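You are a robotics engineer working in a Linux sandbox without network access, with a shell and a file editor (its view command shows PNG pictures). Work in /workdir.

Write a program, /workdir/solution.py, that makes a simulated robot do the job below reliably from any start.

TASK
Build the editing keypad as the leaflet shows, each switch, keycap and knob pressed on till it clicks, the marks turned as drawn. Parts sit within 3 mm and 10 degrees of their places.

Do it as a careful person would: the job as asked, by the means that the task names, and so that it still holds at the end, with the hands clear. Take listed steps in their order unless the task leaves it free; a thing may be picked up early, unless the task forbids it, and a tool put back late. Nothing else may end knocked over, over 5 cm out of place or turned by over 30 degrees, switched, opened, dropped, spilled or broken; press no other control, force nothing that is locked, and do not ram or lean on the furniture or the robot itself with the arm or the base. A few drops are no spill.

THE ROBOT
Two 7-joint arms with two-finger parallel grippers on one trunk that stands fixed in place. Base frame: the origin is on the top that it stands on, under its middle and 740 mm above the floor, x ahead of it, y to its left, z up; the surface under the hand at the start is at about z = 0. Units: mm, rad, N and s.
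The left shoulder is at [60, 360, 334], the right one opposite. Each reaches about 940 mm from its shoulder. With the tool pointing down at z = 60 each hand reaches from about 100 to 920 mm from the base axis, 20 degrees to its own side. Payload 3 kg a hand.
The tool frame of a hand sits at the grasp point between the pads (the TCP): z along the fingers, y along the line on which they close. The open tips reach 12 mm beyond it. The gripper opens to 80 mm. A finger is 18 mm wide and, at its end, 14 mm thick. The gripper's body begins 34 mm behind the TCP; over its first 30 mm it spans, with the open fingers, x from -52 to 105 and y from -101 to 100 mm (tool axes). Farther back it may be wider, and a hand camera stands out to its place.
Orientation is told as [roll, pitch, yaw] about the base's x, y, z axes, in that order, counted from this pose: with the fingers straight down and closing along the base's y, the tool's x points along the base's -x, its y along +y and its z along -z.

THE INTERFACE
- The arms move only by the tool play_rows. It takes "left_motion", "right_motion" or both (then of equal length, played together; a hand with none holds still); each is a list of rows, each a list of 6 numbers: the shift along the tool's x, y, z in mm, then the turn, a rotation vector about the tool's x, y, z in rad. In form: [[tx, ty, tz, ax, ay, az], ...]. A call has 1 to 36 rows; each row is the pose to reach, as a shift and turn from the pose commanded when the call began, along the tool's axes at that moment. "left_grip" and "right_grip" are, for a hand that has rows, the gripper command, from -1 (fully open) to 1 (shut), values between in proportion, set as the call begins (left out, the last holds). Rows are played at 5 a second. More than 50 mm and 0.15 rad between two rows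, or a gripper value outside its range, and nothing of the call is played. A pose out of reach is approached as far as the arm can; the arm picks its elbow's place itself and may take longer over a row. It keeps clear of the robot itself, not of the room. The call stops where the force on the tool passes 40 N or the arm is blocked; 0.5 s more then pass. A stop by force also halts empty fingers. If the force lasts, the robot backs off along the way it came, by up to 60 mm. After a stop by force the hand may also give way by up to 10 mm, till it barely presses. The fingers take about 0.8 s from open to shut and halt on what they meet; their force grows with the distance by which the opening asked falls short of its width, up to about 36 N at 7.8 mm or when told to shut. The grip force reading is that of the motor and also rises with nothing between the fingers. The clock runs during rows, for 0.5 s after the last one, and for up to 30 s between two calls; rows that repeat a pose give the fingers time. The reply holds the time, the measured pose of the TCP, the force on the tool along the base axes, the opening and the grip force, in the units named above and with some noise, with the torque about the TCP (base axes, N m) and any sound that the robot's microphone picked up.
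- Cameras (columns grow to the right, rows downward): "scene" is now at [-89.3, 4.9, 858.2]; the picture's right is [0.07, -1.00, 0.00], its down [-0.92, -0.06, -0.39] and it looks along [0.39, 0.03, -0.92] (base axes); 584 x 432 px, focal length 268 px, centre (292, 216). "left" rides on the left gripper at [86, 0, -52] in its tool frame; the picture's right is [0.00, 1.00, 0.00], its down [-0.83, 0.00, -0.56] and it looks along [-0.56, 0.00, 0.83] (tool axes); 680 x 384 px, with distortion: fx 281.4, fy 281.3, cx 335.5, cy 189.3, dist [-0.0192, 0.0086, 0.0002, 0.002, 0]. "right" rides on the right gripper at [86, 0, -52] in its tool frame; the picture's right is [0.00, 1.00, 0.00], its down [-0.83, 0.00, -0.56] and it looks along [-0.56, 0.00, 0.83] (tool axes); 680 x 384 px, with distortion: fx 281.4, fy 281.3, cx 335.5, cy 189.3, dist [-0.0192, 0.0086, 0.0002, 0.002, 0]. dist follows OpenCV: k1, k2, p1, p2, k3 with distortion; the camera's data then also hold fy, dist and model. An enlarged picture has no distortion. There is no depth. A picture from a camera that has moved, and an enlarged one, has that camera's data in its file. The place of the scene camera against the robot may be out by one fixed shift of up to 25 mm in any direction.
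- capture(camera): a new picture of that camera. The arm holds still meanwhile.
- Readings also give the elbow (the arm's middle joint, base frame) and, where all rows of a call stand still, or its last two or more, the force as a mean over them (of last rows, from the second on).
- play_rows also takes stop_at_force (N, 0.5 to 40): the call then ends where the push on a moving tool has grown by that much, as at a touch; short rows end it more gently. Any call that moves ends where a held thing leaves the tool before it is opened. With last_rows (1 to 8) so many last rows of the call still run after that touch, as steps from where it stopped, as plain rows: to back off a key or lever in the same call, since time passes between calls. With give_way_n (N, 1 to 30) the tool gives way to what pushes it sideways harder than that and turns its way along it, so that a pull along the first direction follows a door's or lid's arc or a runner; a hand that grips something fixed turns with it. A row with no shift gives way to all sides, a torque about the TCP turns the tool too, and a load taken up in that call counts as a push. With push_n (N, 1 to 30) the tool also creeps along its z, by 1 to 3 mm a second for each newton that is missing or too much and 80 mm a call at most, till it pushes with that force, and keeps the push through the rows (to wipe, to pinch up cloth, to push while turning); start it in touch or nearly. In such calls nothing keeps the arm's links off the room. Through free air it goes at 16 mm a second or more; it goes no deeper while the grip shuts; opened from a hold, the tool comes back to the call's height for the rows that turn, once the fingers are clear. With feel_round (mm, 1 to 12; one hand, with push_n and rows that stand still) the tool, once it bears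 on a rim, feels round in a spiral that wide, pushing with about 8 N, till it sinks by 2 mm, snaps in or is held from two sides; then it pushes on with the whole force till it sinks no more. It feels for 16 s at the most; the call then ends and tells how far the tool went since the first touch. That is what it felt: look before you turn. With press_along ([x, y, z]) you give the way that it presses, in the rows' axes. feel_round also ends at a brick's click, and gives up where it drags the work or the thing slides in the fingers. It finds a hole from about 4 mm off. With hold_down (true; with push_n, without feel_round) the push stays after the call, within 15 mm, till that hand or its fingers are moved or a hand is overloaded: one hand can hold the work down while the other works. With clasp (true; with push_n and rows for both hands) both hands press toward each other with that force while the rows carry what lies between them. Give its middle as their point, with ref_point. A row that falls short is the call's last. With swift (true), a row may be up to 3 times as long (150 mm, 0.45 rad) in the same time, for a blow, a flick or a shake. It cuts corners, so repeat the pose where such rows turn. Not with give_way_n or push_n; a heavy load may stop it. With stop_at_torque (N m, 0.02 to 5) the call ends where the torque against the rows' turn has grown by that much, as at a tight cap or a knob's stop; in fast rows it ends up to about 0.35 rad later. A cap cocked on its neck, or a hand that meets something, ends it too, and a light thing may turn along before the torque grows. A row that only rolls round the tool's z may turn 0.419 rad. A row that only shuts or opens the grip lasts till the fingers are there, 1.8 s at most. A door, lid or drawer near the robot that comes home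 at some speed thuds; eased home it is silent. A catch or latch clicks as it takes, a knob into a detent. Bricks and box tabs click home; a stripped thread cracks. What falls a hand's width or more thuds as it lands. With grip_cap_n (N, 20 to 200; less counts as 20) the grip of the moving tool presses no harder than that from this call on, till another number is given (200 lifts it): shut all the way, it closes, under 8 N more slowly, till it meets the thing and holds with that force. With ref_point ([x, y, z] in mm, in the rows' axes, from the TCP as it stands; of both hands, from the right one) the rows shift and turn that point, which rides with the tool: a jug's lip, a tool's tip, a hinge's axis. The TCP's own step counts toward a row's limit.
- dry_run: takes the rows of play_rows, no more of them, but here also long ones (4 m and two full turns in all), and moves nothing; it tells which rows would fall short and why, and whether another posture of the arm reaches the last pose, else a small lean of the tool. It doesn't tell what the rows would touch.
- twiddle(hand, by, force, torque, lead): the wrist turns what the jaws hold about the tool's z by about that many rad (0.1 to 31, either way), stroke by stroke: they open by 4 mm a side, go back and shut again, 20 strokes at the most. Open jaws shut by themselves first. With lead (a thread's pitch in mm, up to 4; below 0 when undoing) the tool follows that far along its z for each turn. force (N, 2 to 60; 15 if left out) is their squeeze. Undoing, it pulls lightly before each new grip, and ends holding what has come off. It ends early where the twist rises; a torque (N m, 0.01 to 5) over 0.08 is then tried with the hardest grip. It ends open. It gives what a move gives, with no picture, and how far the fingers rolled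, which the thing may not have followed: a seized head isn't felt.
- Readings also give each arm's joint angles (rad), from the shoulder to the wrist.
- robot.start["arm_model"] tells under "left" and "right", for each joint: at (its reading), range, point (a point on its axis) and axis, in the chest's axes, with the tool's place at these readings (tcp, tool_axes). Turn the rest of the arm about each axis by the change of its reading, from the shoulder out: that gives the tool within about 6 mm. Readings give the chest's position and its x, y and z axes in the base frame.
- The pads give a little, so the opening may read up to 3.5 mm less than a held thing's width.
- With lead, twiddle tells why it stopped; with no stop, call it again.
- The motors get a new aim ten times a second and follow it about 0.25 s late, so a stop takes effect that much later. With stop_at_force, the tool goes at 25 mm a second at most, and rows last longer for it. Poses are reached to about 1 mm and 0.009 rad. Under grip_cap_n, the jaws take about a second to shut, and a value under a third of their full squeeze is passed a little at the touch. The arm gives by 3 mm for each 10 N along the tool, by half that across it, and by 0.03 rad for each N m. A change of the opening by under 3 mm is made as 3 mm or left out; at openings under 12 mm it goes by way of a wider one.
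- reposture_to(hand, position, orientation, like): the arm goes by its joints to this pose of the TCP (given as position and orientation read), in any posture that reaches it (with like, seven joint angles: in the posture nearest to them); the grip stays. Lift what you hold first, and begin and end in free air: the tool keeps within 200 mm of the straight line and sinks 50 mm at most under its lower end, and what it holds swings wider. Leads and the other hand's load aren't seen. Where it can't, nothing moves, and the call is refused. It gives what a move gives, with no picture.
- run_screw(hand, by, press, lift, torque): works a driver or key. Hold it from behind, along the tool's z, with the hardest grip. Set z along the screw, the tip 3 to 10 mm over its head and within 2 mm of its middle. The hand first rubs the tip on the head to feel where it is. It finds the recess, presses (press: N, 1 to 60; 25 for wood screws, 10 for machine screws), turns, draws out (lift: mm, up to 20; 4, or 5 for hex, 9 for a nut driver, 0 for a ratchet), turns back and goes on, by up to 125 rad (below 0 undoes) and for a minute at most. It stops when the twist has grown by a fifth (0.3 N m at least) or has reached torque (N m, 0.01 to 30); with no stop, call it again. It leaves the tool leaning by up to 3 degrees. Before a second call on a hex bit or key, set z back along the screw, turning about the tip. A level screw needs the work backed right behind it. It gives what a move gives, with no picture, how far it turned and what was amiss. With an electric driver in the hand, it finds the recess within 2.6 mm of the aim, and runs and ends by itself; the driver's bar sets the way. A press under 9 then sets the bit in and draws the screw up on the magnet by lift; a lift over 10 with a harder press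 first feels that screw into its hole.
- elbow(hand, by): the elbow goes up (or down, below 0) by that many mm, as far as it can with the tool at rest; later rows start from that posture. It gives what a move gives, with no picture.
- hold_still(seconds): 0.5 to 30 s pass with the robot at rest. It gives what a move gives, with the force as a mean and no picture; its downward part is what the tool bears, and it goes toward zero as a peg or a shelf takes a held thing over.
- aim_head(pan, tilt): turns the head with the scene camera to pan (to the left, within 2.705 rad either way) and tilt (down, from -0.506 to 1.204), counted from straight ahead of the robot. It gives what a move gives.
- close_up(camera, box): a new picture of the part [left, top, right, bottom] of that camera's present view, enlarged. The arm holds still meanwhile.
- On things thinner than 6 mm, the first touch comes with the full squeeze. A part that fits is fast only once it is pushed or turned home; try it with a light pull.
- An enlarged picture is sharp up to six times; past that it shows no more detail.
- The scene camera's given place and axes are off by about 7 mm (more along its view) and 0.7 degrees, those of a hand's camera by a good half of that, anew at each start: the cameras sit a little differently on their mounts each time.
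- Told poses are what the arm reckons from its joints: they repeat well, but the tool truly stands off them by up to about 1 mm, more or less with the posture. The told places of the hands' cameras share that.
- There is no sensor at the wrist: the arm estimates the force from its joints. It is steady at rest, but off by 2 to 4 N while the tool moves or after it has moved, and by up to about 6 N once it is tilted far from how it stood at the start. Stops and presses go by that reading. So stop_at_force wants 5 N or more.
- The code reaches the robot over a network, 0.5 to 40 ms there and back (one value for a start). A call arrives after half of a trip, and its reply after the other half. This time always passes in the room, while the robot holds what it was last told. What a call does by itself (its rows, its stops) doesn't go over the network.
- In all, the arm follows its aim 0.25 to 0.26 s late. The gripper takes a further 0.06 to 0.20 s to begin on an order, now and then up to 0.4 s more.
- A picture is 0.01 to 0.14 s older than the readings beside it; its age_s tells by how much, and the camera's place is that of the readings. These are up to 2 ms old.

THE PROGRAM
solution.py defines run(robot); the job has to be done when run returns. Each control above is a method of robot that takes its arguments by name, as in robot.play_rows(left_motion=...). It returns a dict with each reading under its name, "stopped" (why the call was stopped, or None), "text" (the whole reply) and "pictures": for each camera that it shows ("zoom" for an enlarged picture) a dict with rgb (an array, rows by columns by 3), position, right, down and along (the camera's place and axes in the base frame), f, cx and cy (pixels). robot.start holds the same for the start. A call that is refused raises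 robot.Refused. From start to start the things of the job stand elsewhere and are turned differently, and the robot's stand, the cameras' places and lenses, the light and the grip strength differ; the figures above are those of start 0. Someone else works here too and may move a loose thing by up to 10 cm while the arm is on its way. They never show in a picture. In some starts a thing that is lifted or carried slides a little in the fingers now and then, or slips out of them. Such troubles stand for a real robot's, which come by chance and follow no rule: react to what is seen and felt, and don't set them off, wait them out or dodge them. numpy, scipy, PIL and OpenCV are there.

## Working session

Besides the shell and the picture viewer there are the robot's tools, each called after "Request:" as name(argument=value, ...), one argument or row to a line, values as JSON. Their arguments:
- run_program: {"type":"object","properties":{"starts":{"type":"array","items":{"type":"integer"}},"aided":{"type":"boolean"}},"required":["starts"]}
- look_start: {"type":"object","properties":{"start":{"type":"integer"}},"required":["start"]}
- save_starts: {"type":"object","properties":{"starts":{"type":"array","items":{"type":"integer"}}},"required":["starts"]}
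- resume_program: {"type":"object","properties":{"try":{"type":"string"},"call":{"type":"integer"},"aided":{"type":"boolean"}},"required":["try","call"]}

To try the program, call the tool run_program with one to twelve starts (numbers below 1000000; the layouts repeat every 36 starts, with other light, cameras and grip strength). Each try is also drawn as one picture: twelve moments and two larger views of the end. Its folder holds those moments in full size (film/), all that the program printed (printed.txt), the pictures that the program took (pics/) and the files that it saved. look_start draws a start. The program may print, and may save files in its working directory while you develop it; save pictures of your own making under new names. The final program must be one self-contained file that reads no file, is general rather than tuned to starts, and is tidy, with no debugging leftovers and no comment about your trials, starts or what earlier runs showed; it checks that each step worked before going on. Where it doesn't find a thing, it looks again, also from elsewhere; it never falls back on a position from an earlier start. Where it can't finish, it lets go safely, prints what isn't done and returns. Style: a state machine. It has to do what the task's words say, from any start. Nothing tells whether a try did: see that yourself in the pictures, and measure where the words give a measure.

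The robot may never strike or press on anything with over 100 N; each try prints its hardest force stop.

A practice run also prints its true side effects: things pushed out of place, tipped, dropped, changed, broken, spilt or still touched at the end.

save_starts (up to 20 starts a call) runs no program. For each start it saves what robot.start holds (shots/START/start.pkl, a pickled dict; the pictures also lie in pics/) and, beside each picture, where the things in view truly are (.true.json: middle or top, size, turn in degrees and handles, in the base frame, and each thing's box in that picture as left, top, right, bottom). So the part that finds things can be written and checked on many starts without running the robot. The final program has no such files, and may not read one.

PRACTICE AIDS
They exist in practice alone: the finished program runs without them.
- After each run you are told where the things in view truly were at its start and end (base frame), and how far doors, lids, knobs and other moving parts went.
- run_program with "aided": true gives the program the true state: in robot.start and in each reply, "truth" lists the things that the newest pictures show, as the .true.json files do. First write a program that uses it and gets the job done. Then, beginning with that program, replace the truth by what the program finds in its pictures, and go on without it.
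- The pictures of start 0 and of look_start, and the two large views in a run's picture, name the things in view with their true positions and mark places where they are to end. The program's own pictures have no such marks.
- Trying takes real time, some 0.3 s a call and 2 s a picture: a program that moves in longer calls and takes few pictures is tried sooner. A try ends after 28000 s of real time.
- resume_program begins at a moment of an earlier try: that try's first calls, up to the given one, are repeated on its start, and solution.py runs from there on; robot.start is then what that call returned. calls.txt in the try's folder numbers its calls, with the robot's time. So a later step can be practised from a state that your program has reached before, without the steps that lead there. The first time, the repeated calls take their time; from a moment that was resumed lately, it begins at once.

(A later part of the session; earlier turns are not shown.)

```bash
cd /workdir && cat src/30_* src/40_* src/45_*
```

```text
# ---------------------------------------------------------------- pictures

class View:
    """One picture with its camera. `fix` corrects the told place of the camera, along its own axes.
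    `tool` is the pose of the hand that took it; `screens` are (solid, pose) pairs that block the view."""

    def __init__(self, picture, fix=np.zeros(6)):
        self.tool, self.screens = None, []
        self.image = np.asarray(picture["rgb"], np.float32)
        left, _, right = np.linalg.svd(np.array([picture["right"], picture["down"], picture["along"]]).T)
        self.told = Pose(picture["position"], left @ right)
        self.camera = self.told.nudged(fix)
        self.focal = np.array([picture["f"], picture.get("fy", picture["f"])])
        self.centre = np.array([picture["cx"], picture["cy"]]) - 0.5
        self.dist = picture.get("dist")
        self.size = np.array(self.image.shape[1::-1])

    def distort(self, xy):
        if self.dist is None:
            return xy
        k1, k2, p1, p2, k3 = self.dist
        x, y = np.clip(xy[..., 0], -2, 2), np.clip(xy[..., 1], -2, 2)
        r = x * x + y * y
        gain = r * (k1 + r * (k2 + r * k3))
        return xy + np.stack([x * gain + 2 * p1 * x * y + p2 * (r + 2 * x * x),
                              y * gain + p1 * (r + 2 * y * y) + 2 * p2 * x * y], -1)

    def project(self, points):
        local = (np.asarray(points, float) - self.camera.p) @ self.camera.R
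        return self.centre + self.focal * self.distort(local[..., :2] / np.maximum(local[..., 2:], 1e-3))

    def on_level(self, pixels, z):
        wanted = xy = (np.asarray(pixels, float) - self.centre) / self.focal
        for _ in range(4):
            xy = xy + wanted - self.distort(xy)
        return self.along_rays(self.camera(np.concatenate([xy, np.ones_like(xy[..., :1])], -1)), z)

    def along_rays(self, points, z):
        """The points moved along the lines of sight to this height."""
        rays = points - self.camera.p
        return self.camera.p + rays * (z - self.camera.p[2]) / np.minimum(rays[..., 2:], -1e-3)

    def inside(self, pixels, margin=0.0):
        return np.all((pixels >= margin) & (pixels <= self.size - 1 - margin), -1)

    def hidden(self, points, screens, grow=0.5):
        """Which of the points lie behind one of these screens."""
        behind, rays = np.zeros(len(points), bool), points - self.camera.p
        rays /= np.linalg.norm(rays, axis=1, keepdims=True)
        for solid, place in screens:
            back, toward = place.inverse(), place(solid.middle) - self.camera.p
            near = toward @ toward - (rays @ toward) ** 2 < (solid.radius + 2 * grow) ** 2
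            if near.any():
                behind[near] |= solid.hides(back(self.camera.p), back(points[near]), grow)
        return behind

    def scale(self, point):
        """Pixels per mm at a point."""
        return self.focal[0] / max(1.0, (point - self.camera.p) @ self.camera.R[:, 2])

    def sample(self, pixels, image=None):
        pixels = pixels.astype(np.float32)
        return cv2.remap(self.image if image is None else image, pixels[..., 0], pixels[..., 1],
                         cv2.INTER_LINEAR, borderMode=cv2.BORDER_REPLICATE)

    def flatten(self, pose, half, density):
        """The x-y plane of `pose` as seen square on (columns along x, rows along y), and where it is in view."""
        xs, ys = (np.arange(-round(h * density), round(h * density) + 1) / density for h in np.broadcast_to(half, 2))
        x, y = np.meshgrid(xs, ys)
        pixels = self.project(pose(np.stack([x, y, np.zeros_like(x)], -1)))
        blur = 0.4 * self.scale(pose.p) / density
        image = cv2.GaussianBlur(self.image, (0, 0), min(blur, 4.0)) if blur > 0.6 else self.image
        return self.sample(pixels, image), self.inside(pixels)


class Edges:
    """Points along the visible edges of a shape in one view, and where the picture shows those edges."""

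    def __init__(self, view, shape, pose):
        self.view = view
        eye = pose.inverse()(view.camera.p)
        outlines = [solid.points[cv2.convexHull(view.project(pose(solid.points)).astype(np.float32),
                                                clockwise=True, returnPoints=False)[:, 0]] for solid in shape.solids]
        points, tangents, contrasts, owners = [], [], [], []
        for index, (outline, contrast) in enumerate([(outline, shape.contrast) for outline in outlines] + shape.marks):
            sides = np.roll(outline, -1, 0) - outline
            lengths = np.linalg.norm(sides, axis=1)
            counts = np.maximum((lengths > 0.6) * 1, (lengths / shape.spacing - 0.8).astype(int))
            side = np.repeat(np.arange(len(outline)), counts)
            share = (np.arange(len(side)) - (np.cumsum(counts) - counts)[side] + 1) / (counts[side] + 1)
            points.append(outline[side] + sides[side] * share[:, None])
            tangents.append(sides[side] / lengths[side, None])
            contrasts += [contrast] * len(side)
            owners += [index] * len(side)
        points = np.vstack(points)
        seen = (pose(points) - view.camera.p) @ view.camera.R[:, 2] > 20
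        for index, solid in enumerate(shape.solids):
            seen &= ~solid.hides(eye, points, 0.1 if solid.points[:, 2].max() > 15 else -0.08) | np.equal(owners, index)
        for solid in shape.covers:
            seen &= ~solid.hides(eye, points)
        seen &= ~view.hidden(pose(points), view.screens)
        self.points, self.tangents, self.contrasts = points[seen], np.vstack(tangents)[seen], np.array(contrasts)[seen]
        self.marked = self.contrasts.any(1) & (np.array(owners)[seen] >= len(outlines))

    def measure(self, pose, reach):
        """Looks across each edge, `reach` mm to both sides, for the sharpest change of colour."""
        view = self.view
        pixels = view.project(pose(self.points))
        self.scale = view.scale(pose(np.average(self.points, 0, view.inside(pixels) + 1e-6)))
        along = view.project(pose(self.points + 0.1 * self.tangents)) - pixels
        along /= np.linalg.norm(along, axis=1, keepdims=True) + 1e-9
        self.normals = np.stack([along[:, 1], -along[:, 0]], 1)
        span = max(2.0, round(reach * self.scale))
        offsets = np.arange(-span - 2.5, span + 2.6, 0.5)
        across = pixels[:, None] + offsets[None, :, None] * self.normals[:, None]
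        spread = max(0.6, 0.12 * self.scale)
        profile = sum(view.sample(across + k * spread * along[:, None]) for k in (-1, 0, 1)) / 3
        slope = ndimage.gaussian_filter1d(profile, 2.0, axis=1, order=1) * 2
        grey = slope.mean(2, keepdims=True)
        strength = np.where(self.contrasts.any(1)[:, None], (slope * self.contrasts[:, None]).sum(2),
                            np.linalg.norm(slope - 0.4 * grey, axis=2))
        favoured = strength * (1 - 0.3 * (offsets / span) ** 2)
        best, rows = favoured[:, 5:-5].argmax(1) + 5, np.arange(len(pixels))
        before, peak, after = (strength[rows, best + k] for k in (-1, 0, 1))
        fine = 0.5 * (before - after) / np.minimum(before - 2 * peak + after, -1e-6)
        self.in_view = view.inside(pixels, span + 2)
        self.found = pixels + (offsets[best] + 0.5 * np.clip(fine, -1, 1))[:, None] * self.normals
        clearness = np.clip(peak / (0.06 * profile.mean((1, 2)) + 2.0), 0, 1)
        self.weights = clearness * (np.abs(fine) < 1.5) * self.in_view * np.where(self.marked, 1.0, 0.5)

    def misses(self, pose):
        return ((self.view.project(pose(self.points)) - self.found) * self.normals).sum(1) / self.scale

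    def support(self, pose, chosen=True):
        """The share of the chosen points in view that lie on a clear edge."""
        chosen = chosen & self.in_view
        good = np.abs(self.misses(pose)) < max(0.4, 0.7 / self.scale)
        good &= self.weights > np.where(self.marked, 0.3, 0.12)
        return float(good[chosen].sum() / max(chosen.sum(), 12))


ON_TABLE = np.array([5, 5, 0.001, 1e-5, 1e-5, 1.0])


def fit(views, shape, guess, leeway=ON_TABLE, reaches=(1.2, 0.6, 0.5)):
    """The pose near `guess` at which the shape's edges lie on those of the pictures.
    `leeway` is how far each of its six coordinates may be expected to be off."""
    pose, step, leeway = guess, np.zeros(6), np.r_[leeway[:5], 1e-5 if shape.turned else leeway[5]]
    deltas = np.diag([0.02, 0.02, 0.02, 0.002, 0.002, 0.002])
    for reach in reaches:
        edges = [Edges(view, shape, pose) for view in views]
        edges = [edge for edge in edges if len(edge.points)]
        if not edges:
            return guess, []
        for edge in edges:
            edge.measure(pose, reach)
        weights = np.concatenate([edge.weights for edge in edges])

        def misses(at):
            placed = guess.nudged(at)
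            return np.concatenate([edge.misses(placed) for edge in edges])

        slopes = np.stack([(misses(step + delta) - misses(step)) / delta.sum() for delta in deltas], 1)
        for tolerance in np.maximum(np.array([1.0, 0.5, 0.3, 0.2]) * reach, 0.4):
            miss = misses(step)
            trust = weights / (1 + (miss / tolerance) ** 2) ** 2 / 0.3 ** 2
            normal = slopes.T @ (slopes * trust[:, None]) + np.diag(leeway ** -2.0)
            step = step - np.linalg.solve(normal, slopes.T @ (trust * miss) + step / leeway ** 2)
        pose = guess.nudged(step)
    return pose, edges


def agreement(edges, pose, marked=True):
    return min((edge.support(pose, edge.marked == marked) for edge in edges), default=0.0)




# ---------------------------------------------------------------- finding things

TABLE_AREA = np.array([(-100.0, -560.0), (680.0, 680.0)])


class Part:
    """A loose part as last seen."""

    def __init__(self, kind, pose, score):
        self.kind, self.pose, self.score = kind, pose, score
        self.middle, self.bottom = pose(kind.middle), pose(kind.points)[:, 2].min()
        self.standing = pose.R[2, 2] > 0.98 and self.bottom < 3  # upright on the table


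class MarkBank:
    """The marks of all kinds at all turns, as small pictures to compare with."""

    DENSITY, HALF, LEVEL = 1.5, 10, 11.0

    def __init__(self):
        size = 2 * self.HALF + 1
        self.window = np.hypot(*(np.mgrid[:size, :size] - self.HALF)) <= 6.2 * self.DENSITY
        self.entries = [(kind, yaw) for kind in KINDS if kind.shape.marks
                        for yaw in np.arange(0, kind.period - 0.01, np.radians(10))]
        masks = []
        for kind, yaw in self.entries:
            mask = np.zeros((8 * size, 8 * size), np.uint8)
            for outline, _ in kind.shape.marks:
                corners = 8 * (Pose.flat(0, 0, 0, yaw)(outline)[:, :2] * self.DENSITY + self.HALF) + 3.5
                cv2.fillPoly(mask, [np.round(16 * corners).astype(np.int32)], 255, shift=4)
            mask = cv2.resize(mask, (size, size), interpolation=cv2.INTER_AREA) / np.float32(255)
            masks.append(cv2.GaussianBlur(mask, (0, 0), 0.6)[self.window])
        self.shares = np.mean(masks, 1)
        self.masks = np.array(masks) - self.shares[:, None]
        self.power = (self.masks ** 2).sum(1)
        blurred = np.array([(1, 0), (0.15, 0.85)])
        self.colours = np.log(np.array([blurred @ kind.colours for kind, _ in self.entries]) + 45)

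    def scan(self, image, seen):
        """Rows of (score, column, row, entry), best first, wherever a mark and its colours match."""
        kernel = self.window.astype(np.float32) / self.window.sum()
        mean = cv2.filter2D(image, -1, kernel)
        spread = (cv2.filter2D(image ** 2, -1, kernel) - mean ** 2).sum(2)
        whole = cv2.erode(seen.astype(np.uint8), np.ones(kernel.shape, np.uint8), borderValue=0) > 0
        spots = np.argwhere((spread > (0.2 * mean.mean(2) + 2) ** 2) & whole)
        windows = np.lib.stride_tricks.sliding_window_view(image, kernel.shape, (0, 1))
        hits = [np.zeros((0, 4))]
        for rows, columns in (spots[k:k + 3000].T for k in range(0, len(spots), 3000)):
            values = windows[rows - self.HALF, columns - self.HALF][..., self.window]
            steps = (values.reshape(-1, values.shape[2]) @ self.masks.T / self.power).reshape(len(rows), 3, -1)
            explained = (steps ** 2).sum(1) * self.power / ((spread[rows, columns, None] + 60) * self.window.sum())
            spot, entry = np.nonzero(explained > 0.45)
            step = steps[spot, :, entry]
            body = mean[rows[spot], columns[spot]] - step * self.shares[entry, None]
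            odd = np.log(np.maximum(np.stack([body, body + step], 1), 0) + 45) - self.colours[entry]
            hue = odd - odd.mean(2, keepdims=True)
            mismatch = (((odd[:, 0] - odd[:, 1]).mean(1) / 0.9) ** 2 + (hue[:, 0] ** 2).sum(1) / 0.55 ** 2
                        + ((hue[:, 0] - hue[:, 1]) ** 2).sum(1) / 0.7 ** 2)
            hits.append(np.c_[explained[spot, entry] * np.exp(-mismatch), columns[spot], rows[spot], entry])
        hits = np.vstack(hits)
        hits = hits[hits[:, 0] > 0.45]
        return hits[np.argsort(-hits[:, 0])]


MARKS = MarkBank()


def find_parts(view, centre, half):
    """The parts that stand upright on the table within `half` of `centre`."""
    image, seen = view.flatten(Pose((*centre[:2], MARKS.LEVEL)), np.add(half, 16), MARKS.DENSITY)
    middle = (np.array(image.shape[1::-1]) - 1) / 2
    parts = []

    def add(kind, pixel, height, yaws, reaches):
        seen_at = np.r_[centre[:2] + (pixel - middle) / MARKS.DENSITY, MARKS.LEVEL]
        x, y, _ = view.on_level(view.project(seen_at), height)
        fits = [fit([view], kind.shape, Pose.flat(x, y, 0, yaw), reaches=reaches) for yaw in yaws]
        parts.append(max((Part(kind, pose, likeness(kind, pose, edges)) for pose, edges in fits),
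                         key=lambda part: part.score))

    hits = MARKS.scan(image, seen)
    while len(hits):
        distances = np.linalg.norm(hits[:, 1:3] - hits[0, 1:3], axis=1) / MARKS.DENSITY
        kind, yaws = MARKS.entries[int(hits[0, 3])][0], []
        for entry in hits[(distances < 2) & (hits[:, 0] > 0.88 * hits[0, 0]), 3]:
            rival, yaw = MARKS.entries[int(entry)]
            if rival is kind and all(abs(wrap(yaw - other, kind.period)) > 0.3 for other in yaws):
                yaws.append(yaw)
        add(kind, hits[0, 1:3], kind.face, yaws[:5], (1.2, 0.6, 0.5))
        hits = hits[distances > 12]
    grey = np.log(image.mean(2) + 10)
    darkness = cv2.GaussianBlur(grey, (0, 0), 20 * MARKS.DENSITY) - cv2.GaussianBlur(grey, (0, 0), 6 * MARKS.DENSITY)
    for row, column in np.argwhere((darkness == cv2.dilate(darkness, np.ones((31, 31)))) & (darkness > 0.15) & seen):
        patch = cv2.getRectSubPix(image, (17, 17), (float(column), float(row)))
        if np.ptp(np.median(patch, (0, 1))) < 30 and np.percentile(patch, 95) < 2 * np.median(patch) + 25:
            add(KNOB, np.array([column, row]), KNOB.top / 2, [0.0], (7, 4, 2, 1))
    return distinct([part for part in parts if part.score > 0.62])


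def likeness(kind, pose, edges):
    """From 0 to 1, how well the pictures bear out a fitted part."""
    outline = agreement(edges, pose, False)
    return (outline + agreement(edges, pose)) / 2 if kind.shape.marks else outline


def distinct(parts):
    kept = []
    for part in sorted(parts, key=lambda part: -part.score):
        if all(np.linalg.norm(part.pose.p[:2] - other.pose.p[:2]) > 13 for other in kept):
            kept.append(part)
    return kept


def footprint(view, z=0.0):
    """Middle and half size of the piece of table that a view shows."""
    corners = view.on_level(rectangle(0, view.size[0], 0, view.size[1]), z)[:, :2]
    low, high = np.maximum(corners.min(0), TABLE_AREA[0]), np.minimum(corners.max(0), TABLE_AREA[1])
    return (low + high) / 2, np.maximum((high - low) / 2, 1)


def find_leaflet(view):
    """The pose of the leaflet: the board whose foot and lower sides best part white paper from its surroundings."""
    slope = np.array([LEAFLET_DEPTH, 0, LEAFLET_HEIGHT]) / np.hypot(LEAFLET_DEPTH, LEAFLET_HEIGHT)
    foot = [np.array([0, y, 0]) for y in np.linspace(-200, 200, 15)]
    sides = [up * slope + (0, side * LEAFLET_HALF, 0) for side in (-1, 1) for up in np.linspace(10, 130, 7)]
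    inward = 6 * np.array([slope] * len(foot) + [(0, -np.sign(point[1]), 0) for point in sides])
    white = np.log(cv2.GaussianBlur(view.image.min(2), (0, 0), 0.7) + 10)
    places = np.mgrid[280:720:6, -300:500:8, 0:1].reshape(3, -1).T
    best = (0.1, None)
    for yaw in np.radians(np.arange(-12, 13, 2.0)):
        inner, outer = (view.sample(view.project(places[:, None] + Pose.flat(0, 0, 0, yaw)(foot + sides + k * inward)),
                                    white) for k in (1, -1))
        scores = np.clip(inner - outer, -0.1, 0.3).mean(1)
        if scores.max() > best[0]:
            best = (scores.max(), Pose.flat(*places[scores.argmax()], yaw))
    if best[1] is None:
        return None
    return fit([view], LEAFLET, best[1], np.array([10, 10, 1e-3, 1e-5, 1e-5, 0.05]), (8, 5))[0]


def guess_case(view, centre, half, count=3):
    """Likely poses of the case: where the picture is busy at its rim and slots, and plain between them."""
    density, margin = 0.6, 125
    image, seen = view.flatten(Pose((*centre[:2], PLATE_Z + 2)), np.add(half, margin), density)
    logs = cv2.GaussianBlur(np.log(image + 25), (0, 0), 1.0)
    slope = np.sqrt(sum(cv2.Sobel(logs, -1, *way, scale=0.125) ** 2 for way in ((1, 0), (0, 1))).sum(2))
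    busy = np.where(seen, np.clip(slope / 0.06, 0.2, 1), 0.4).astype(np.float32)
    size = round(margin * density)
    grid = np.stack([*np.meshgrid(*[np.arange(-size, size + 1) / density] * 2), np.zeros((2 * size + 1,) * 2)], -1)
    rim = (np.abs(grid[..., :2]) - CASE_HALF).max(2)
    slot = np.minimum(np.abs(grid[..., None, :2] - SOCKETS).max(3).min(2) - 9.5,
                      np.linalg.norm(grid[..., None, :2] - SHAFTS, axis=3).min(2) - 7)
    pattern = np.zeros(rim.shape, np.float32)
    for area, weight in ((np.abs(rim) < 2.5, 1), (slot < 0, 1.5), ((rim < -5) & (slot > 2), -2.5)):
        pattern[area] = weight / area.sum()
    guesses = []
    for degrees in range(0, 360, 3):
        turned = cv2.warpAffine(pattern, cv2.getRotationMatrix2D((size, size), -degrees, 1), pattern.shape)
        scores = cv2.matchTemplate(busy, turned, cv2.TM_CCORR)
        _, score, _, at = cv2.minMaxLoc(scores)
        x, y = centre[:2] + (at - (np.array(scores.shape[::-1]) - 1) / 2) / density
        guesses.append((score, Pose.flat(x, y, 0, np.radians(degrees))))
    kept = []
    for _, pose in sorted(guesses, key=lambda guess: -guess[0]):
        if all(np.linalg.norm(pose.p - other.p) > 20 or abs(wrap(pose.yaw - other.yaw)) > 0.3 for other in kept):
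            kept.append(pose)
    return kept[:count]


def fit_case(view, shape, guesses, height=1.0, tilt=0.002):
    """The best fit of the case from these guesses, or None if the picture bears none of them out.
    `height` and `tilt` are how far off the view's idea of the table may be."""
    best = (0.0, None)
    for guess in guesses:
        pose, _ = fit([view], shape, guess, np.array([8, 8, height, 1e-5, 1e-5, 0.05]), (5, 2.5, 1.2))
        pose, edges = fit([view], shape, pose, np.array([2, 2, height, tilt, tilt, 0.02]), (0.8, 0.5))
        score = min(agreement(edges, pose), 1.3 * agreement(edges, pose, False) + 0.1)
        best = max(best, (score, pose), key=lambda entry: entry[0])
        if score > 0.8:
            break
    return best[1] if best[0] > 0.55 else None


def calibrate(sightings, shape, case, leeway):
    """Refines together a camera's fix and the case's pose, from (view, pose at which it shows the case) pairs.
    `leeway` is how far the six coordinates of the one, then the other, may be off. Returns both, or None if
    the views don't come to agree. Their cameras are corrected in place."""
    views, poses = zip(*sightings)
    state = np.zeros(12)
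    for reach, tolerance in ((0.6, 30), (1.5, 0.7), (0.6, 0.3)):
        edges = [Edges(view, shape, pose) for view, pose in zip(views, poses)]
        for edge, pose in zip(edges, poses):
            edge.measure(pose, reach)

        def misses(trial):
            for view in views:
                view.camera = view.told.nudged(trial[:6])
            miss = np.concatenate([np.sqrt(edge.weights) * edge.misses(case.nudged(trial[6:])) for edge in edges])
            return np.r_[miss / (1 + (miss / tolerance) ** 2) ** 0.4, 3 * trial / leeway]

        state = least_squares(misses, state, x_scale=leeway, max_nfev=15).x
        misses(state)
        poses = [case.nudged(state[6:])] * len(views)
    agreed = np.median([agreement([edge], poses[0]) for edge in edges])
    log("    agreed", [round(agreement([edge], poses[0]), 2) for edge in edges])  #DBG
    return (state[:6], poses[0]) if agreed > 0.5 else None


# ---------------------------------------------------------------- finding fallen parts

def edge_field(image, faint):
    """For each pixel, how clear an edge it lies on, and that times the cosine and sine of twice the edge's angle.
    Edges with the slope `faint` count half."""
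    logs = cv2.GaussianBlur(np.log(image + 20), (0, 0), 0.8)
    dx, dy = (cv2.Sobel(logs, -1, *way, scale=0.125) for way in ((1, 0), (0, 1)))
    field = np.stack([dx * dx + dy * dy, dx * dx - dy * dy, 2 * dx * dy], -1).sum(2)
    return field / (field[..., :1] + faint ** 2)


class Oddness:
    """Where a view shows edges of all directions close together that none of the known (solid, pose) pairs,
    grown by `slack` mm, accounts for."""

    DENSITY = 1.2

    def __init__(self, view, centre, half, known, slack):
        self.view, self.centre = view, centre
        image, seen = view.flatten(Pose(centre), half, self.DENSITY)
        self.middle = (np.array(seen.shape) - 1) / 2
        y, x = (np.indices(seen.shape).reshape(2, -1) - self.middle[:, None]) / self.DENSITY
        covered = view.hidden(view.along_rays(centre + np.c_[x, y, 0 * x], 0), known + view.screens, slack)
        field = edge_field(image, 0.12) * (seen & ~covered.reshape(seen.shape))[..., None]
        field = cv2.GaussianBlur(field, (0, 0), 7 * self.DENSITY, borderType=cv2.BORDER_CONSTANT)
        self.map = field[..., 0] - np.hypot(field[..., 1], field[..., 2])

    def at(self, points):
        offsets = (self.view.along_rays(points, self.centre[2]) - self.centre)[:, 1::-1]
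        return ndimage.map_coordinates(self.map, (offsets * self.DENSITY + self.middle).T, order=1)


def attitudes(turned):
    """Rotations that cover, to about 10 degrees, all the ways in which a part can lie."""
    heights = np.linspace(1, -1, 160)
    spins = [0] if turned else np.arange(6) * QUARTER / 6
    return [Rotation.from_euler("ZYZ", (2.4 * k, np.arccos(z), spin)).as_matrix()
            for k, z in enumerate(heights) for spin in spins]


class Silhouettes:
    """Scores, in one view, the outlines of a shape at many small shifts from a point."""

    DENSITY, SPAN, HALF = 1.5, 18, 42

    def __init__(self, view, point, shifts):
        ray = point - view.camera.p
        self.distance = np.linalg.norm(ray)
        across = np.cross(view.camera.R[:, 1], ray)
        across /= np.linalg.norm(across)
        self.plane = Pose(point, np.c_[across, np.cross(ray, across) / self.distance, ray / self.distance])
        image, seen = view.flatten(self.plane, self.HALF / self.DENSITY, self.DENSITY)
        field = edge_field(image, 0.045)[..., 1:] * seen[..., None]
        self.windows = np.lib.stride_tricks.sliding_window_view(field, (2 * self.SPAN + 1,) * 2, (0, 1))
        self.moves = np.clip(np.round(self.project(shifts)).astype(int) + self.SPAN, 0, 2 * self.SPAN)

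    def project(self, offsets):
        local = offsets @ self.plane.R
        return self.DENSITY * local[:, :2] / (1 + local[:, 2:] / self.distance)

    def scores(self, clouds):
        """For each shift, how well the outlines of these clouds of points (counted from the point) lie on edges."""
        total, length = 0.0, 0.0
        for cloud in clouds:
            hull = cv2.convexHull(self.project(cloud).astype(np.float32))[:, 0] @ (1, 1j)
            hull = np.r_[hull, hull[0]]
            run = np.r_[0, np.cumsum(np.abs(np.diff(hull)))]
            outline = np.interp(np.linspace(0, run[-1], int(run[-1] / 3) + 2), run, hull)
            sides, middles = np.diff(outline), (outline[1:] + outline[:-1]) / 2
            doubled = -sides ** 2 / np.abs(sides)
            columns, rows = np.round([middles.real, middles.imag]).astype(int) + self.HALF - self.SPAN
            total += np.tensordot(np.c_[doubled.real, doubled.imag].astype(np.float32), self.windows[rows, columns])
            length += run[-1]
        return total[self.moves[:, 1], self.moves[:, 0]] / length


def find_fallen(views, point, middles, kind):
    """The part of this kind, however it lies, that best fits several close views of a point.
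    Its middle is at one of `middles`."""
    shape, shifts = kind.blank, middles - point
    judges, guesses = [Silhouettes(view, point, shifts) for view in views], []
    for axes in attitudes(shape.turned):
        clouds = [(solid.points - kind.middle) @ axes.T for solid in shape.solids]
        scores = sum(judge.scores(clouds) for judge in judges)
        guesses.append((scores.max(), Pose(point + shifts[scores.argmax()] - axes @ kind.middle, axes)))
    parts = []
    for _, guess in sorted(guesses, key=lambda guess: -guess[0])[:16]:
        pose, edges = fit(views, shape, guess, np.array([3, 3, 3, 0.3, 0.3, 0.3]), (1.8, 1.2, 0.8, 0.5))
        parts.append(Part(kind, pose, np.mean([edge.support(pose) for edge in edges] or [0])))
    return max(parts, key=lambda part: part.score)
```

Request:
run_program(
  starts=[2,7,12,16,14,6,8,11],
)

```text
start 2: the program ran to its end; ended at 773 s after 745 calls; force stops 1, the hardest at 40 N; side effects: none; picture: runs/024_start2/film.png
truly, at the start (base frame, mm): keypad case middle [329.0, 152.0, 19.0], turned 86.0 degrees; green keycap middle [416.0, 15.0, 5.0], turned 45.0 degrees; key switch middle [408.0, 308.0, 8.0], turned -119.0 degrees; red keycap middle [461.0, 26.0, 5.0], turned -65.0 degrees; pink keycap middle [135.0, 41.0, 5.0], turned -161.0 degrees; orange keycap middle [159.0, -63.0, 5.0], turned -70.0 degrees; knurled knob middle [280.0, 306.0, 9.0], turned -56.0 degrees; knurled knob middle [209.0, -170.0, 9.0], turned 169.0 degrees; leaflet middle [606.0, 179.0, 133.0], turned -90.0 degrees
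truly, at the end (base frame, mm): keypad case middle [331.0, 150.0, 19.0], turned 87.0 degrees; key switch middle [308.0, 129.0, 27.0], turned 176.0 degrees; key switch middle [349.0, 77.0, 27.0], turned 86.0 degrees; green keycap middle [307.0, 104.0, 36.0], turned 86.0 degrees; key switch middle [312.0, 179.0, 27.0], turned -94.0 degrees; yellow keycap middle [308.0, 129.0, 36.0], turned -94.0 degrees; key switch middle [310.0, 154.0, 27.0], turned 86.0 degrees; black keycap middle [310.0, 154.0, 36.0], turned 176.0 degrees; purple keycap middle [312.0, 179.0, 36.0], turned 86.0 degrees; key switch middle [305.0, 79.0, 27.0], turned -94.0 degrees; red keycap middle [349.0, 77.0, 36.0], turned -4.0 degrees; key switch middle [307.0, 104.0, 27.0], turned -93.0 degrees; blue keycap middle [140.0, 286.0, 5.0], turned 113.0 degrees; key switch middle [351.0, 102.0, 27.0], turned -4.0 degrees; pink keycap middle [352.0, 127.0, 36.0], turned 86.0 degrees; orange keycap middle [354.0, 152.0, 36.0], turned -4.0 degrees
Not done: blue keycap, knob 1, knob 2

start 7: the program ran to its end; ended at 880 s after 778 calls; force stops 5, the hardest at 40 N; side effects: none; picture: runs/024_start7/film.png
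truly, at the start (base frame, mm): keypad case middle [228.0, 258.0, 19.0], turned -112.0 degrees; white keycap middle [415.0, 184.0, 5.0], turned -178.0 degrees; green keycap middle [538.0, -72.0, 5.0], turned 160.0 degrees; yellow keycap middle [389.0, 307.0, 5.0], turned 118.0 degrees; key switch middle [462.0, 165.0, 8.0], turned 138.0 degrees; key switch middle [461.0, 398.0, 8.0], turned 79.0 degrees; key switch middle [419.0, 495.0, 8.0], turned -133.0 degrees; pink keycap middle [386.0, 113.0, 5.0], turned -133.0 degrees; key switch middle [420.0, 456.0, 8.0], turned -164.0 degrees; knurled knob middle [351.0, -42.0, 9.0], turned 29.0 degrees; leaflet middle [604.0, 185.0, 133.0], turned -89.0 degrees
truly, at the end (base frame, mm): keypad case middle [285.0, 224.0, 19.0], turned -112.0 degrees; white keycap middle [415.0, 184.0, 5.0], turned -178.0 degrees; key switch middle [294.0, 190.0, 27.0], turned -22.0 degrees; key switch middle [312.0, 237.0, 27.0], turned 68.0 degrees; black keycap middle [351.0, 155.0, 5.0], turned 45.0 degrees; purple keycap middle [62.0, 125.0, 5.0], turned 167.0 degrees; red keycap middle [423.0, -46.0, 5.0], turned 37.0 degrees; key switch middle [322.0, 260.0, 27.0], turned -22.0 degrees; blue keycap middle [378.0, 68.0, 5.0], turned 24.0 degrees; key switch middle [303.0, 214.0, 27.0], turned 68.0 degrees; pink keycap middle [386.0, 113.0, 5.0], turned -133.0 degrees; orange keycap middle [202.0, -172.0, 5.0], turned 168.0 degrees; knurled knob middle [316.0, 95.0, 9.0], turned 80.0 degrees; knurled knob middle [351.0, -42.0, 9.0], turned 29.0 degrees
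Not done: switch 9, white keycap, green keycap, yellow keycap, black keycap, purple keycap, red keycap, blue keycap, pink keycap, orange keycap, knob 1, knob 2

start 12: the program ran to its end; ended at 865 s after 755 calls; force stops 6, the hardest at 40 N; side effects: none; picture: runs/024_start12/film.png
truly, at the start (base frame, mm): keypad case middle [139.0, 194.0, 19.0], turned -111.0 degrees; key switch middle [355.0, 394.0, 8.0], turned -64.0 degrees; white keycap middle [397.0, -143.0, 5.0], turned -11.0 degrees; green keycap middle [272.0, -66.0, 5.0], turned 52.0 degrees; black keycap middle [206.0, -58.0, 5.0], turned -129.0 degrees; purple keycap middle [186.0, -162.0, 5.0], turned 115.0 degrees; red keycap middle [257.0, -130.0, 5.0], turned -42.0 degrees; blue keycap middle [269.0, 114.0, 5.0], turned 66.0 degrees; pink keycap middle [36.0, -117.0, 5.0], turned -104.0 degrees; orange keycap middle [5.0, 90.0, 5.0], turned 42.0 degrees; knurled knob middle [296.0, 235.0, 9.0], turned -18.0 degrees; knurled knob middle [349.0, 190.0, 9.0], turned -149.0 degrees; leaflet middle [497.0, 145.0, 133.0], turned -90.0 degrees
truly, at the end (base frame, mm): keypad case middle [210.0, 119.0, 19.0], turned -88.0 degrees; key switch middle [232.0, 91.0, 27.0], turned -88.0 degrees; key switch middle [186.0, 140.0, 27.0], turned 92.0 degrees; green keycap middle [272.0, -66.0, 5.0], turned 52.0 degrees; key switch middle [186.0, 165.0, 27.0], turned -178.0 degrees; key switch middle [229.0, 191.0, 27.0], turned -88.0 degrees; black keycap middle [206.0, -58.0, 5.0], turned -129.0 degrees; key switch middle [230.0, 141.0, 27.0], turned 91.0 degrees; purple keycap middle [186.0, -162.0, 5.0], turned 115.0 degrees; red keycap middle [257.0, -130.0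, 5.0], turned -42.0 degrees; key switch middle [185.0, 190.0, 27.0], turned 2.0 degrees; blue keycap middle [340.0, -151.0, 5.0], turned 78.0 degrees; key switch middle [230.0, 166.0, 27.0], turned -88.0 degrees; pink keycap middle [36.0, -117.0, 5.0], turned -104.0 degrees; key switch middle [231.0, 116.0, 27.0], turned -178.0 degrees; orange keycap middle [5.0, 90.0, 5.0], turned 42.0 degrees
Not done: switch 9, white keycap, green keycap, yellow keycap, black keycap, purple keycap, red keycap, blue keycap, pink keycap, orange keycap, knob 1, knob 2

start 16: the program ran to its end; ended at 556 s after 552 calls; force stops 1, the hardest at 40 N; side effects: none; picture: runs/024_start16/film.png
truly, at the start (base frame, mm): keypad case middle [239.0, 6.0, 19.0], turned 6.0 degrees; white keycap middle [398.0, 37.0, 5.0], turned -35.0 degrees; green keycap middle [185.0, -179.0, 5.0], turned -136.0 degrees; key switch middle [80.0, 165.0, 8.0], turned -154.0 degrees; yellow keycap middle [323.0, -134.0, 5.0], turned -49.0 degrees; black keycap middle [177.0, 158.0, 5.0], turned -105.0 degrees; key switch middle [302.0, 454.0, 8.0], turned 17.0 degrees; purple keycap middle [406.0, -18.0, 5.0], turned -121.0 degrees; key switch middle [416.0, 248.0, 8.0], turned 153.0 degrees; red keycap middle [345.0, -174.0, 5.0], turned -71.0 degrees; blue keycap middle [267.0, -168.0, 5.0], turned 60.0 degrees; key switch middle [77.0, 248.0, 8.0], turned -122.0 degrees; pink keycap middle [415.0, -113.0, 5.0], turned -101.0 degrees; orange keycap middle [352.0, 95.0, 5.0], turned 9.0 degrees; knurled knob middle [366.0, 343.0, 9.0], turned 108.0 degrees; knurled knob middle [235.0, -99.0, 9.0], turned 131.0 degrees
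truly, at the end (base frame, mm): keypad case middle [239.0, 7.0, 19.0], turned 6.0 degrees; key switch middle [170.0, -23.0, 27.0], turned -84.0 degrees; white keycap middle [398.0, 37.0, 5.0], turned -35.0 degrees; key switch middle [190.0, 23.0, 27.0], turned -84.0 degrees; green keycap middle [185.0, -179.0, 5.0], turned -136.0 degrees; key switch middle [195.0, -21.0, 27.0], turned 96.0 degrees; yellow keycap middle [323.0, -134.0, 5.0], turned -49.0 degrees; key switch middle [265.0, 31.0, 27.0], turned -174.0 degrees; black keycap middle [177.0, 158.0, 5.0], turned -105.0 degrees; key switch middle [240.0, 28.0, 27.0], turned 6.0 degrees; purple keycap middle [406.0, -18.0, 5.0], turned -121.0 degrees; key switch middle [215.0, 26.0, 27.0], turned -174.0 degrees; red keycap middle [345.0, -174.0, 5.0], turned -71.0 degrees; key switch middle [220.0, -18.0, 27.0], turned -85.0 degrees; blue keycap middle [267.0, -168.0, 5.0], turned 60.0 degrees; key switch middle [73.0, 256.0, 8.0], turned -123.0 degrees
Not done: switch 9, white keycap, green keycap, yellow keycap, black keycap, purple keycap, red keycap, blue keycap, pink keycap, orange keycap, knob 1, knob 2

start 14: the program ran to its end; ended at 443 s after 448 calls; force stops 0; side effects: none; picture: runs/024_start14/film.png
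truly, at the start (base frame, mm): keypad case middle [340.0, 118.0, 19.0], turned -168.0 degrees; green keycap middle [426.0, -115.0, 5.0], turned -132.0 degrees; black keycap middle [414.0, -34.0, 5.0], turned 71.0 degrees; pink keycap middle [267.0, -79.0, 5.0], turned -14.0 degrees; knurled knob middle [249.0, 246.0, 9.0], turned -17.0 degrees; knurled knob middle [366.0, -100.0, 9.0], turned -134.0 degrees; leaflet middle [576.0, 84.0, 133.0], turned -92.0 degrees
truly, at the end (base frame, mm): keypad case middle [340.0, 119.0, 19.0], turned -168.0 degrees; key switch middle [366.0, 103.0, 27.0], turned -78.0 degrees; key switch middle [406.0, 156.0, 27.0], turned -168.0 degrees; key switch middle [415.0, 113.0, 27.0], turned -168.0 degrees; key switch middle [317.0, 92.0, 27.0], turned 12.0 degrees; key switch middle [391.0, 108.0, 27.0], turned -168.0 degrees; red keycap middle [252.0, -222.0, 5.0], turned 169.0 degrees; blue keycap middle [211.0, -31.0, 5.0], turned 178.0 degrees; key switch middle [342.0, 98.0, 27.0], turned -168.0 degrees; knurled knob middle [249.0, 246.0, 9.0], turned -17.0 degrees; knurled knob middle [366.0, -100.0, 9.0], turned -134.0 degrees
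Not done: switch 9, white keycap, green keycap, yellow keycap, black keycap, purple keycap, red keycap, blue keycap, pink keycap, orange keycap, knob 1, knob 2

start 6: the program ran to its end; ended at 1119 s after 1012 calls; force stops 1, the hardest at 40 N; side effects: none; picture: runs/024_start6/film.png
truly, at the start (base frame, mm): keypad case middle [280.0, 190.0, 19.0], turned -90.0 degrees; green keycap middle [167.0, -24.0, 5.0], turned 167.0 degrees; key switch middle [423.0, 188.0, 8.0], turned -87.0 degrees; blue keycap middle [445.0, 276.0, 5.0], turned 73.0 degrees; knurled knob middle [174.0, 118.0, 9.0], turned 129.0 degrees; leaflet middle [594.0, 165.0, 133.0], turned -88.0 degrees
truly, at the end (base frame, mm): keypad case middle [257.0, 165.0, 19.0], turned -90.0 degrees; key switch middle [234.0, 213.0, 27.0], turned 0.0 degrees; white keycap middle [278.0, 237.0, 36.0], turned -91.0 degrees; key switch middle [278.0, 162.0, 27.0], turned -90.0 degrees; green keycap middle [278.0, 212.0, 36.0], turned -90.0 degrees; key switch middle [278.0, 237.0, 27.0], turned 0.0 degrees; yellow keycap middle [278.0, 187.0, 36.0], turned -90.0 degrees; key switch middle [278.0, 212.0, 27.0], turned -90.0 degrees; black keycap middle [278.0, 162.0, 36.0], turned -90.0 degrees; key switch middle [234.0, 188.0, 27.0], turned 90.0 degrees; purple keycap middle [277.0, 137.0, 36.0], turned -90.0 degrees; key switch middle [278.0, 187.0, 27.0], turned 180.0 degrees; red keycap middle [234.0, 238.0, 36.0], turned 0.0 degrees; key switch middle [277.0, 137.0, 27.0], turned 180.0 degrees; blue keycap middle [234.0, 213.0, 36.0], turned 180.0 degrees; key switch middle [234.0, 163.0, 27.0], turned 180.0 degrees
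Not done: knob 2

start 8: the program ran to its end; ended at 1089 s after 1053 calls; force stops 0; side effects: none; picture: runs/024_start8/film.png
truly, at the start (base frame, mm): keypad case middle [187.0, -74.0, 19.0], turned -23.0 degrees; key switch middle [415.0, 290.0, 8.0], turned 4.0 degrees; key switch middle [448.0, 197.0, 8.0], turned -68.0 degrees; orange keycap middle [470.0, -5.0, 5.0], turned 172.0 degrees; knurled knob middle [318.0, 102.0, 9.0], turned 60.0 degrees; knurled knob middle [59.0, -219.0, 9.0], turned -28.0 degrees; leaflet middle [599.0, 61.0, 133.0], turned -92.0 degrees
truly, at the end (base frame, mm): keypad case middle [213.0, -88.0, 19.0], turned -23.0 degrees; key switch middle [224.0, -70.0, 27.0], turned -23.0 degrees; yellow keycap middle [201.0, -60.0, 36.0], turned 157.0 degrees; black keycap middle [224.0, -70.0, 36.0], turned -23.0 degrees; purple keycap middle [247.0, -79.0, 36.0], turned -23.0 degrees; key switch middle [247.0, -79.0, 27.0], turned -113.0 degrees; key switch middle [201.0, -60.0, 27.0], turned 157.0 degrees; pink keycap middle [184.0, -100.0, 36.0], turned -23.0 degrees; orange keycap middle [207.0, -110.0, 36.0], turned 157.0 degrees; knurled knob middle [283.0, -94.0, 35.0], turned 52.0 degrees; knurled knob middle [266.0, -135.0, 35.0], turned -50.0 degrees
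The keypad is built.

start 11: the program ran to its end; ended at 775 s after 773 calls; force stops 1, the hardest at 40 N; side effects: none; picture: runs/024_start11/film.png
truly, at the start (base frame, mm): keypad case middle [188.0, -76.0, 19.0], turned 88.0 degrees; white keycap middle [450.0, -158.0, 5.0], turned -7.0 degrees; green keycap middle [268.0, 86.0, 5.0], turned 46.0 degrees; yellow keycap middle [427.0, 22.0, 5.0], turned -109.0 degrees; key switch middle [110.0, 213.0, 8.0], turned 9.0 degrees; black keycap middle [397.0, -220.0, 5.0], turned 111.0 degrees; key switch middle [281.0, -35.0, 8.0], turned 8.0 degrees; purple keycap middle [363.0, -117.0, 5.0], turned 170.0 degrees; key switch middle [433.0, 134.0, 8.0], turned -15.0 degrees; red keycap middle [506.0, -221.0, 5.0], turned 162.0 degrees; blue keycap middle [416.0, -259.0, 5.0], turned -108.0 degrees; pink keycap middle [463.0, -93.0, 5.0], turned -20.0 degrees; key switch middle [307.0, -190.0, 8.0], turned -22.0 degrees; orange keycap middle [73.0, -183.0, 5.0], turned -59.0 degrees; knurled knob middle [382.0, -12.0, 9.0], turned -120.0 degrees; knurled knob middle [240.0, -260.0, 9.0], turned -4.0 degrees
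truly, at the end (base frame, mm): keypad case middle [192.0, -73.0, 19.0], turned 88.0 degrees; key switch middle [172.0, -45.0, 27.0], turned 178.0 degrees; white keycap middle [168.0, -145.0, 36.0], turned 88.0 degrees; green keycap middle [169.0, -120.0, 36.0], turned 88.0 degrees; yellow keycap middle [170.0, -95.0, 36.0], turned -92.0 degrees; black keycap middle [171.0, -70.0, 36.0], turned 88.0 degrees; purple keycap middle [172.0, -45.0, 36.0], turned 88.0 degrees; red keycap middle [212.0, -146.0, 36.0], turned 178.0 degrees; blue keycap middle [213.0, -121.0, 36.0], turned -92.0 degrees; pink keycap middle [214.0, -96.0, 36.0], turned -92.0 degrees; orange keycap middle [215.0, -71.0, 36.0], turned -2.0 degrees; knurled knob middle [173.0, -6.0, 35.0], turned -122.0 degrees; knurled knob middle [217.0, -7.0, 35.0], turned -9.0 degrees
The keypad is built.
```

```bash
cd /workdir && python dev/brief.py 'runs/024_start*' odd | cut -c1-260
```

```text
== runs/024_start2
 <find_case> <survey>
159 l swit(408,308)>s5 z-0.4 w14.5 h0.9,-0.9/1.0 T3.7 <!!> H-1.7* a0.1/1.0
310 r swit(223,327,-0.3)>Non z-0.5 w14.5
452 r whit(257,-171)>whi z0.2 w17.0 h0.0,-0.2/1.0 <ASIDE>
530 r whit(310,-109)>Non z-0.5 w17.0
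576 x2 r blue(155,271,-0.5)>Non z1.7 w0.0 <lose> <search>
603 x2 r purp(236,112)>Non z0.1 w17.0
640 x2 r purp(261,-11)>pur z0.3 w17.0 h0.6,-0.1/1.0 T2.2 P2.6 C2.6 P4.0* a0.6/1.0 <survey>
676 x2 r blue(157,275,-0.5)>Non z2.7 w0.0 <lose> <search> <survey> <survey> <finish> end 767.30
== runs/024_start6
 <find_case> <find_case> <survey> <search> <search> S E[bl z-6.6 t63 0.24] S E[bl z13.7 t32 0.59] E[bl z18.1 t55 0.46] E[bl z21.7 t3 0.4] E[bl z53.7 t127 0.37] S S S S S S S S
534 r swit(140,246,-0.5)>Non z1.1 w13.1 <search>
590 r swit(175,168)>Non z-0.5 w14.7
639 x4 r swit(246,399,-0.3)>Non z0.5 w14.6
685 x3 l swit(206,498,-0.5)>Non z0.1 w14.6
819 l whit(279,24)>whi <!!> z8.9 w0.0 <lose> <search>
1023 r knob(174,118)>k1 z-0.8 w21.2 h-0.4,-0.2/0.9 T3.6 P14.7* a1.7/0.8 <survey> <survey> <survey> <finish> end 1111.00
== runs/024_start7
 <find_case> <survey> <search> <search> S <ASTRAY>
133 x26 l case(203,194,0.3)>Non <slide> z-0.3 w49.6
164 x14 l swit(421,496)>s1 z-1.0 w14.4 h0.6,-1.1/1.0 T0.2 C1.5 P1.3 C1.4 P1.3 C1.6 P1.6 h0.0,-0.1/1.0 T-0.3 <!!> C1.6 P1.6 C1.6 P1.6 C1.6 P1.6 h0.1,-0.1/1.0 T0.4 <!!> C1.6 P1.6 C1.6 P1.6 C1.5 P1.5 h0.1,-0.0/1.0 <ASIDE>
299 x2 l swit(463,398)>s2 z0.2 w14.4 h0.6,-1.4/1.0 T-0.1 <!!> C2.5 P2.5 C2.9 H-0.3* a1.4/0.9
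338 l swit(260,59)>s3 z-0.6 w14.4 h1.6,-0.8/1.0 T-0.3 C0.2 C2.4 P2.4 C2.4 P2.3 h0.3,-0.5/1.0 T-0.2 C2.0 P1.9 C1.9 P2.0 C2.1 P2.0 h0.1,-0.1/1.0 T1.6 P1.8 C1.8 P1.8 C1.8 P1.8 <!!> C1.8 P1.9 h0.0,-0.0/1.0 <ASIDE>
424 l swit(315,485)>s3 z-0.1 w14.4 h0.7,-1.1/1.0 T0.9 C2.6 <!!> H-0.2* a0.4/0.8
496 x8 l swit(230,554,0.3)>Non z0.4 w14.4
575 x10 l swit(245,496,0.3)>Non z-0.6 w14.4
651 x6 l swit(271,459,0.3)>Non z2.0 w14.4
730 x4 l swit(462,167,-0.3)>Non z-0.0 w14.4
762 r swit(391,12)>s8 z-0.4 w14.4 h-0.0,-0.4/1.0 T3.4 H-0.7* a0.3/0.8 <survey> <survey> <survey> <finish> end 872.50
== runs/024_start8
 <find_case> <survey>
43 l case(249,-100)>Non <slide> z0.4 w49.8
121 l swit(300,293)>s3 z0.2 w14.6 <DROP> <search>
233 x18 r swit(125,112)>s8 z0.5 w14.6 <DROP> <search> S E[sw z-0.2 t100 0.9]
295 x6 r swit(198,49)>Non z0.2 w15.7 <search> S E[sw z-0.9 t138 0.97]
328 x2 r swit(307,-1,-0.3)>Non z0.5 w15.1 <search> S E[sw z-0.6 t139 0.96]
360 x2 r swit(365,5,-0.5)>Non z-0.0 w15.0
382 r swit(374,29)>s6 z0.4 w14.6 h0.4,-0.0/1.0 T2.2 P3.7 H0.4* <ASTRAY> a0.0/1.0
413 x1 r swit(104,230,-0.5)>Non z0.0 w14.6
438 x1 r swit(350,148)>s7 z0.1 w14.6 h0.3,0.4/1.0 T3.4 H0.3* <ASTRAY> a0.2/1.0 <ASTRAY>
511 x2 r swit(217,381,-0.3)>Non <ASTRAY>
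524 x8 r swit(220,380,-0.5)>Non z0.3 w14.7
554 r swit(389,230)>s8 z0.1 w14.6 h0.7,-0.0/1.0 T1.5 P3.6 H-0.1* <ASTRAY> a0.2/0.8 <ASTRAY>
794 x2 r whit(300,182)>Non z0.6 w17.4
849 x1 r pink(198,-215,0.3)>Non z0.1 w17.1
930 r knob(75,-209,0.8)>Non z-0.6 w0.0 <lose> <search> S S <ASTRAY> E[kn z13.2 t80 0.42] E[kn z1.3 t89 0.43] E[kn z9.9 t44 0.44]
1021 x6 l knob(52,-218,-0.5)>Non z-0.6 w20.9
1055 l knob(249,27)>k2 z-0.3 w21.3 h-0.6,0.4/1.0 T4.9 P16.6* a0.6/1.0 <finish> end 1082.60
== runs/024_start11
 <find_case> <survey>
230 x1 l swit(293,299)>s7 z0.1 w14.6 <ASTRAY> <ASTRAY> <ASIDE> <ASTRAY>
256 x4 l swit(400,261)>s8 z-0.8 w14.6 h0.9,-0.7/1.0 T1.3 P1.3 C3.0 <!!> H-1.0* a0.0/0.9
295 x10 l swit(113,205,0.8)>Non z-0.2 w14.6
342 l swit(159,256,0.8)>Non z-0.8 w14.8
538 x4 r oran(76,-180,0.6)>Non z0.3 w17.2
618 r red(503,-226)>Non
621 r red(507,-224,-0.3)>Non z0.1 w16.9
665 r whit(448,-160)>Non z-0.1 w17.2
744 l knob(239,-260)>k2 z-0.7 w21.3 h-0.5,-0.0/1.0 T1.5 P15.9* a1.0/0.9 <finish> end 767.40
== runs/024_start12
 <find_case> <survey> <search> <ASTRAY> <search>
111 x14 l yell(257,159)>Non z-0.2 w17.3
137 l swit(259,238,-0.3)>Non z-0.3 w14.6
164 l case(135,124)>Non <slide> z0.1 w5.8
193 x4 l blue(269,116)>Non z0.5 w17.3
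236 l case(143,92)>Non <slide> z-0.5 w49.6
266 x4 l yell(271,51)>Non z-0.3 w17.3
304 l case(193,70)>Non <slide> z-0.1 w49.6
355 l swit(326,89)>s3 z0.3 w14.6 h1.5,-1.4/1.0 <!!> T2.9 H-0.6* a0.8/1.0
493 r swit(227,450,-0.5)>Non z-0.8 w14.6 <search>
566 l swit(193,401,0.8)>Non z-0.1 w14.6
640 x8 l swit(213,329,0.8)>Non z0.4 w14.6
666 l swit(300,-110)>s9 z-0.2 w14.6 h0.2,-1.9/1.0 T2.0 P2.1 C2.2 P2.2 C2.2 P2.2 <!!> C2.1 P2.2 h0.2,-0.1/1.0 T2.0 P2.0 C2.0 P2.0 C1.9 P1.9 <!!> C1.4 P2.1 h0.2,-0.2/1.0 T0.7 <!!> C1.8 P1.8 <!!> C1.8 P1.8 <!!> C1.9 P1.9 h0.1,-0.1/1.0 <ASIDE>
748 l swit(409,-249)>s9 z-0.5 w14.6 h1.2,-2.1/1.0 T0.5 C0.6 C0.6 C0.6 h0.5,-0.4/1.0 <ASIDE> <ASTRAY>
796 x4 r swit(410,-250)>s7 z0.2 w14.6 h0.9,-0.1/1.0 T1.4 P1.6 C3.7 H-1.0* a0.4/1.0 <survey> <survey> <survey> <finish> end 849.50
== runs/024_start14
 <find_case> <survey>
275 r swit(138,88)>s8 z0.0 w14.6 <DROP> <search>
324 r swit(94,230,-0.5)>Non <GONE> <lose> <search>
349 l swit(93,220,0.8)>Non z-1.1 w0.0 <lose> <search> <survey>
382 x10 r swit(88,235,-0.5)>Non z-0.8 w0.0 <lose> <search> <survey> <survey> <finish> end 435.60
== runs/024_start16
 <find_case> <survey> <search>
125 x1 l swit(285,192)>s2 z-0.1 w14.4 h0.8,-0.3/1.0 T0.7 <!!> C3.2 H-0.2* a0.8/0.9
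154 l swit(337,266)>s3 z0.0 w0.0 <lose> <search>
376 r swit(77,234,-0.5)>Non <GONE> <lose> <search>
404 r swit(84,230,-0.5)>Non z0.1 w0.0 <lose> <search>
450 r swit(75,233,-0.5)>Non z0.3 w0.0 <lose> <search> S S E[sw z10.5 t70 0.58] E[sw z20.1 t69 0.45] E[sw z29.2 t160 0.17] <survey> <survey> <survey> <finish> end 533.50
```

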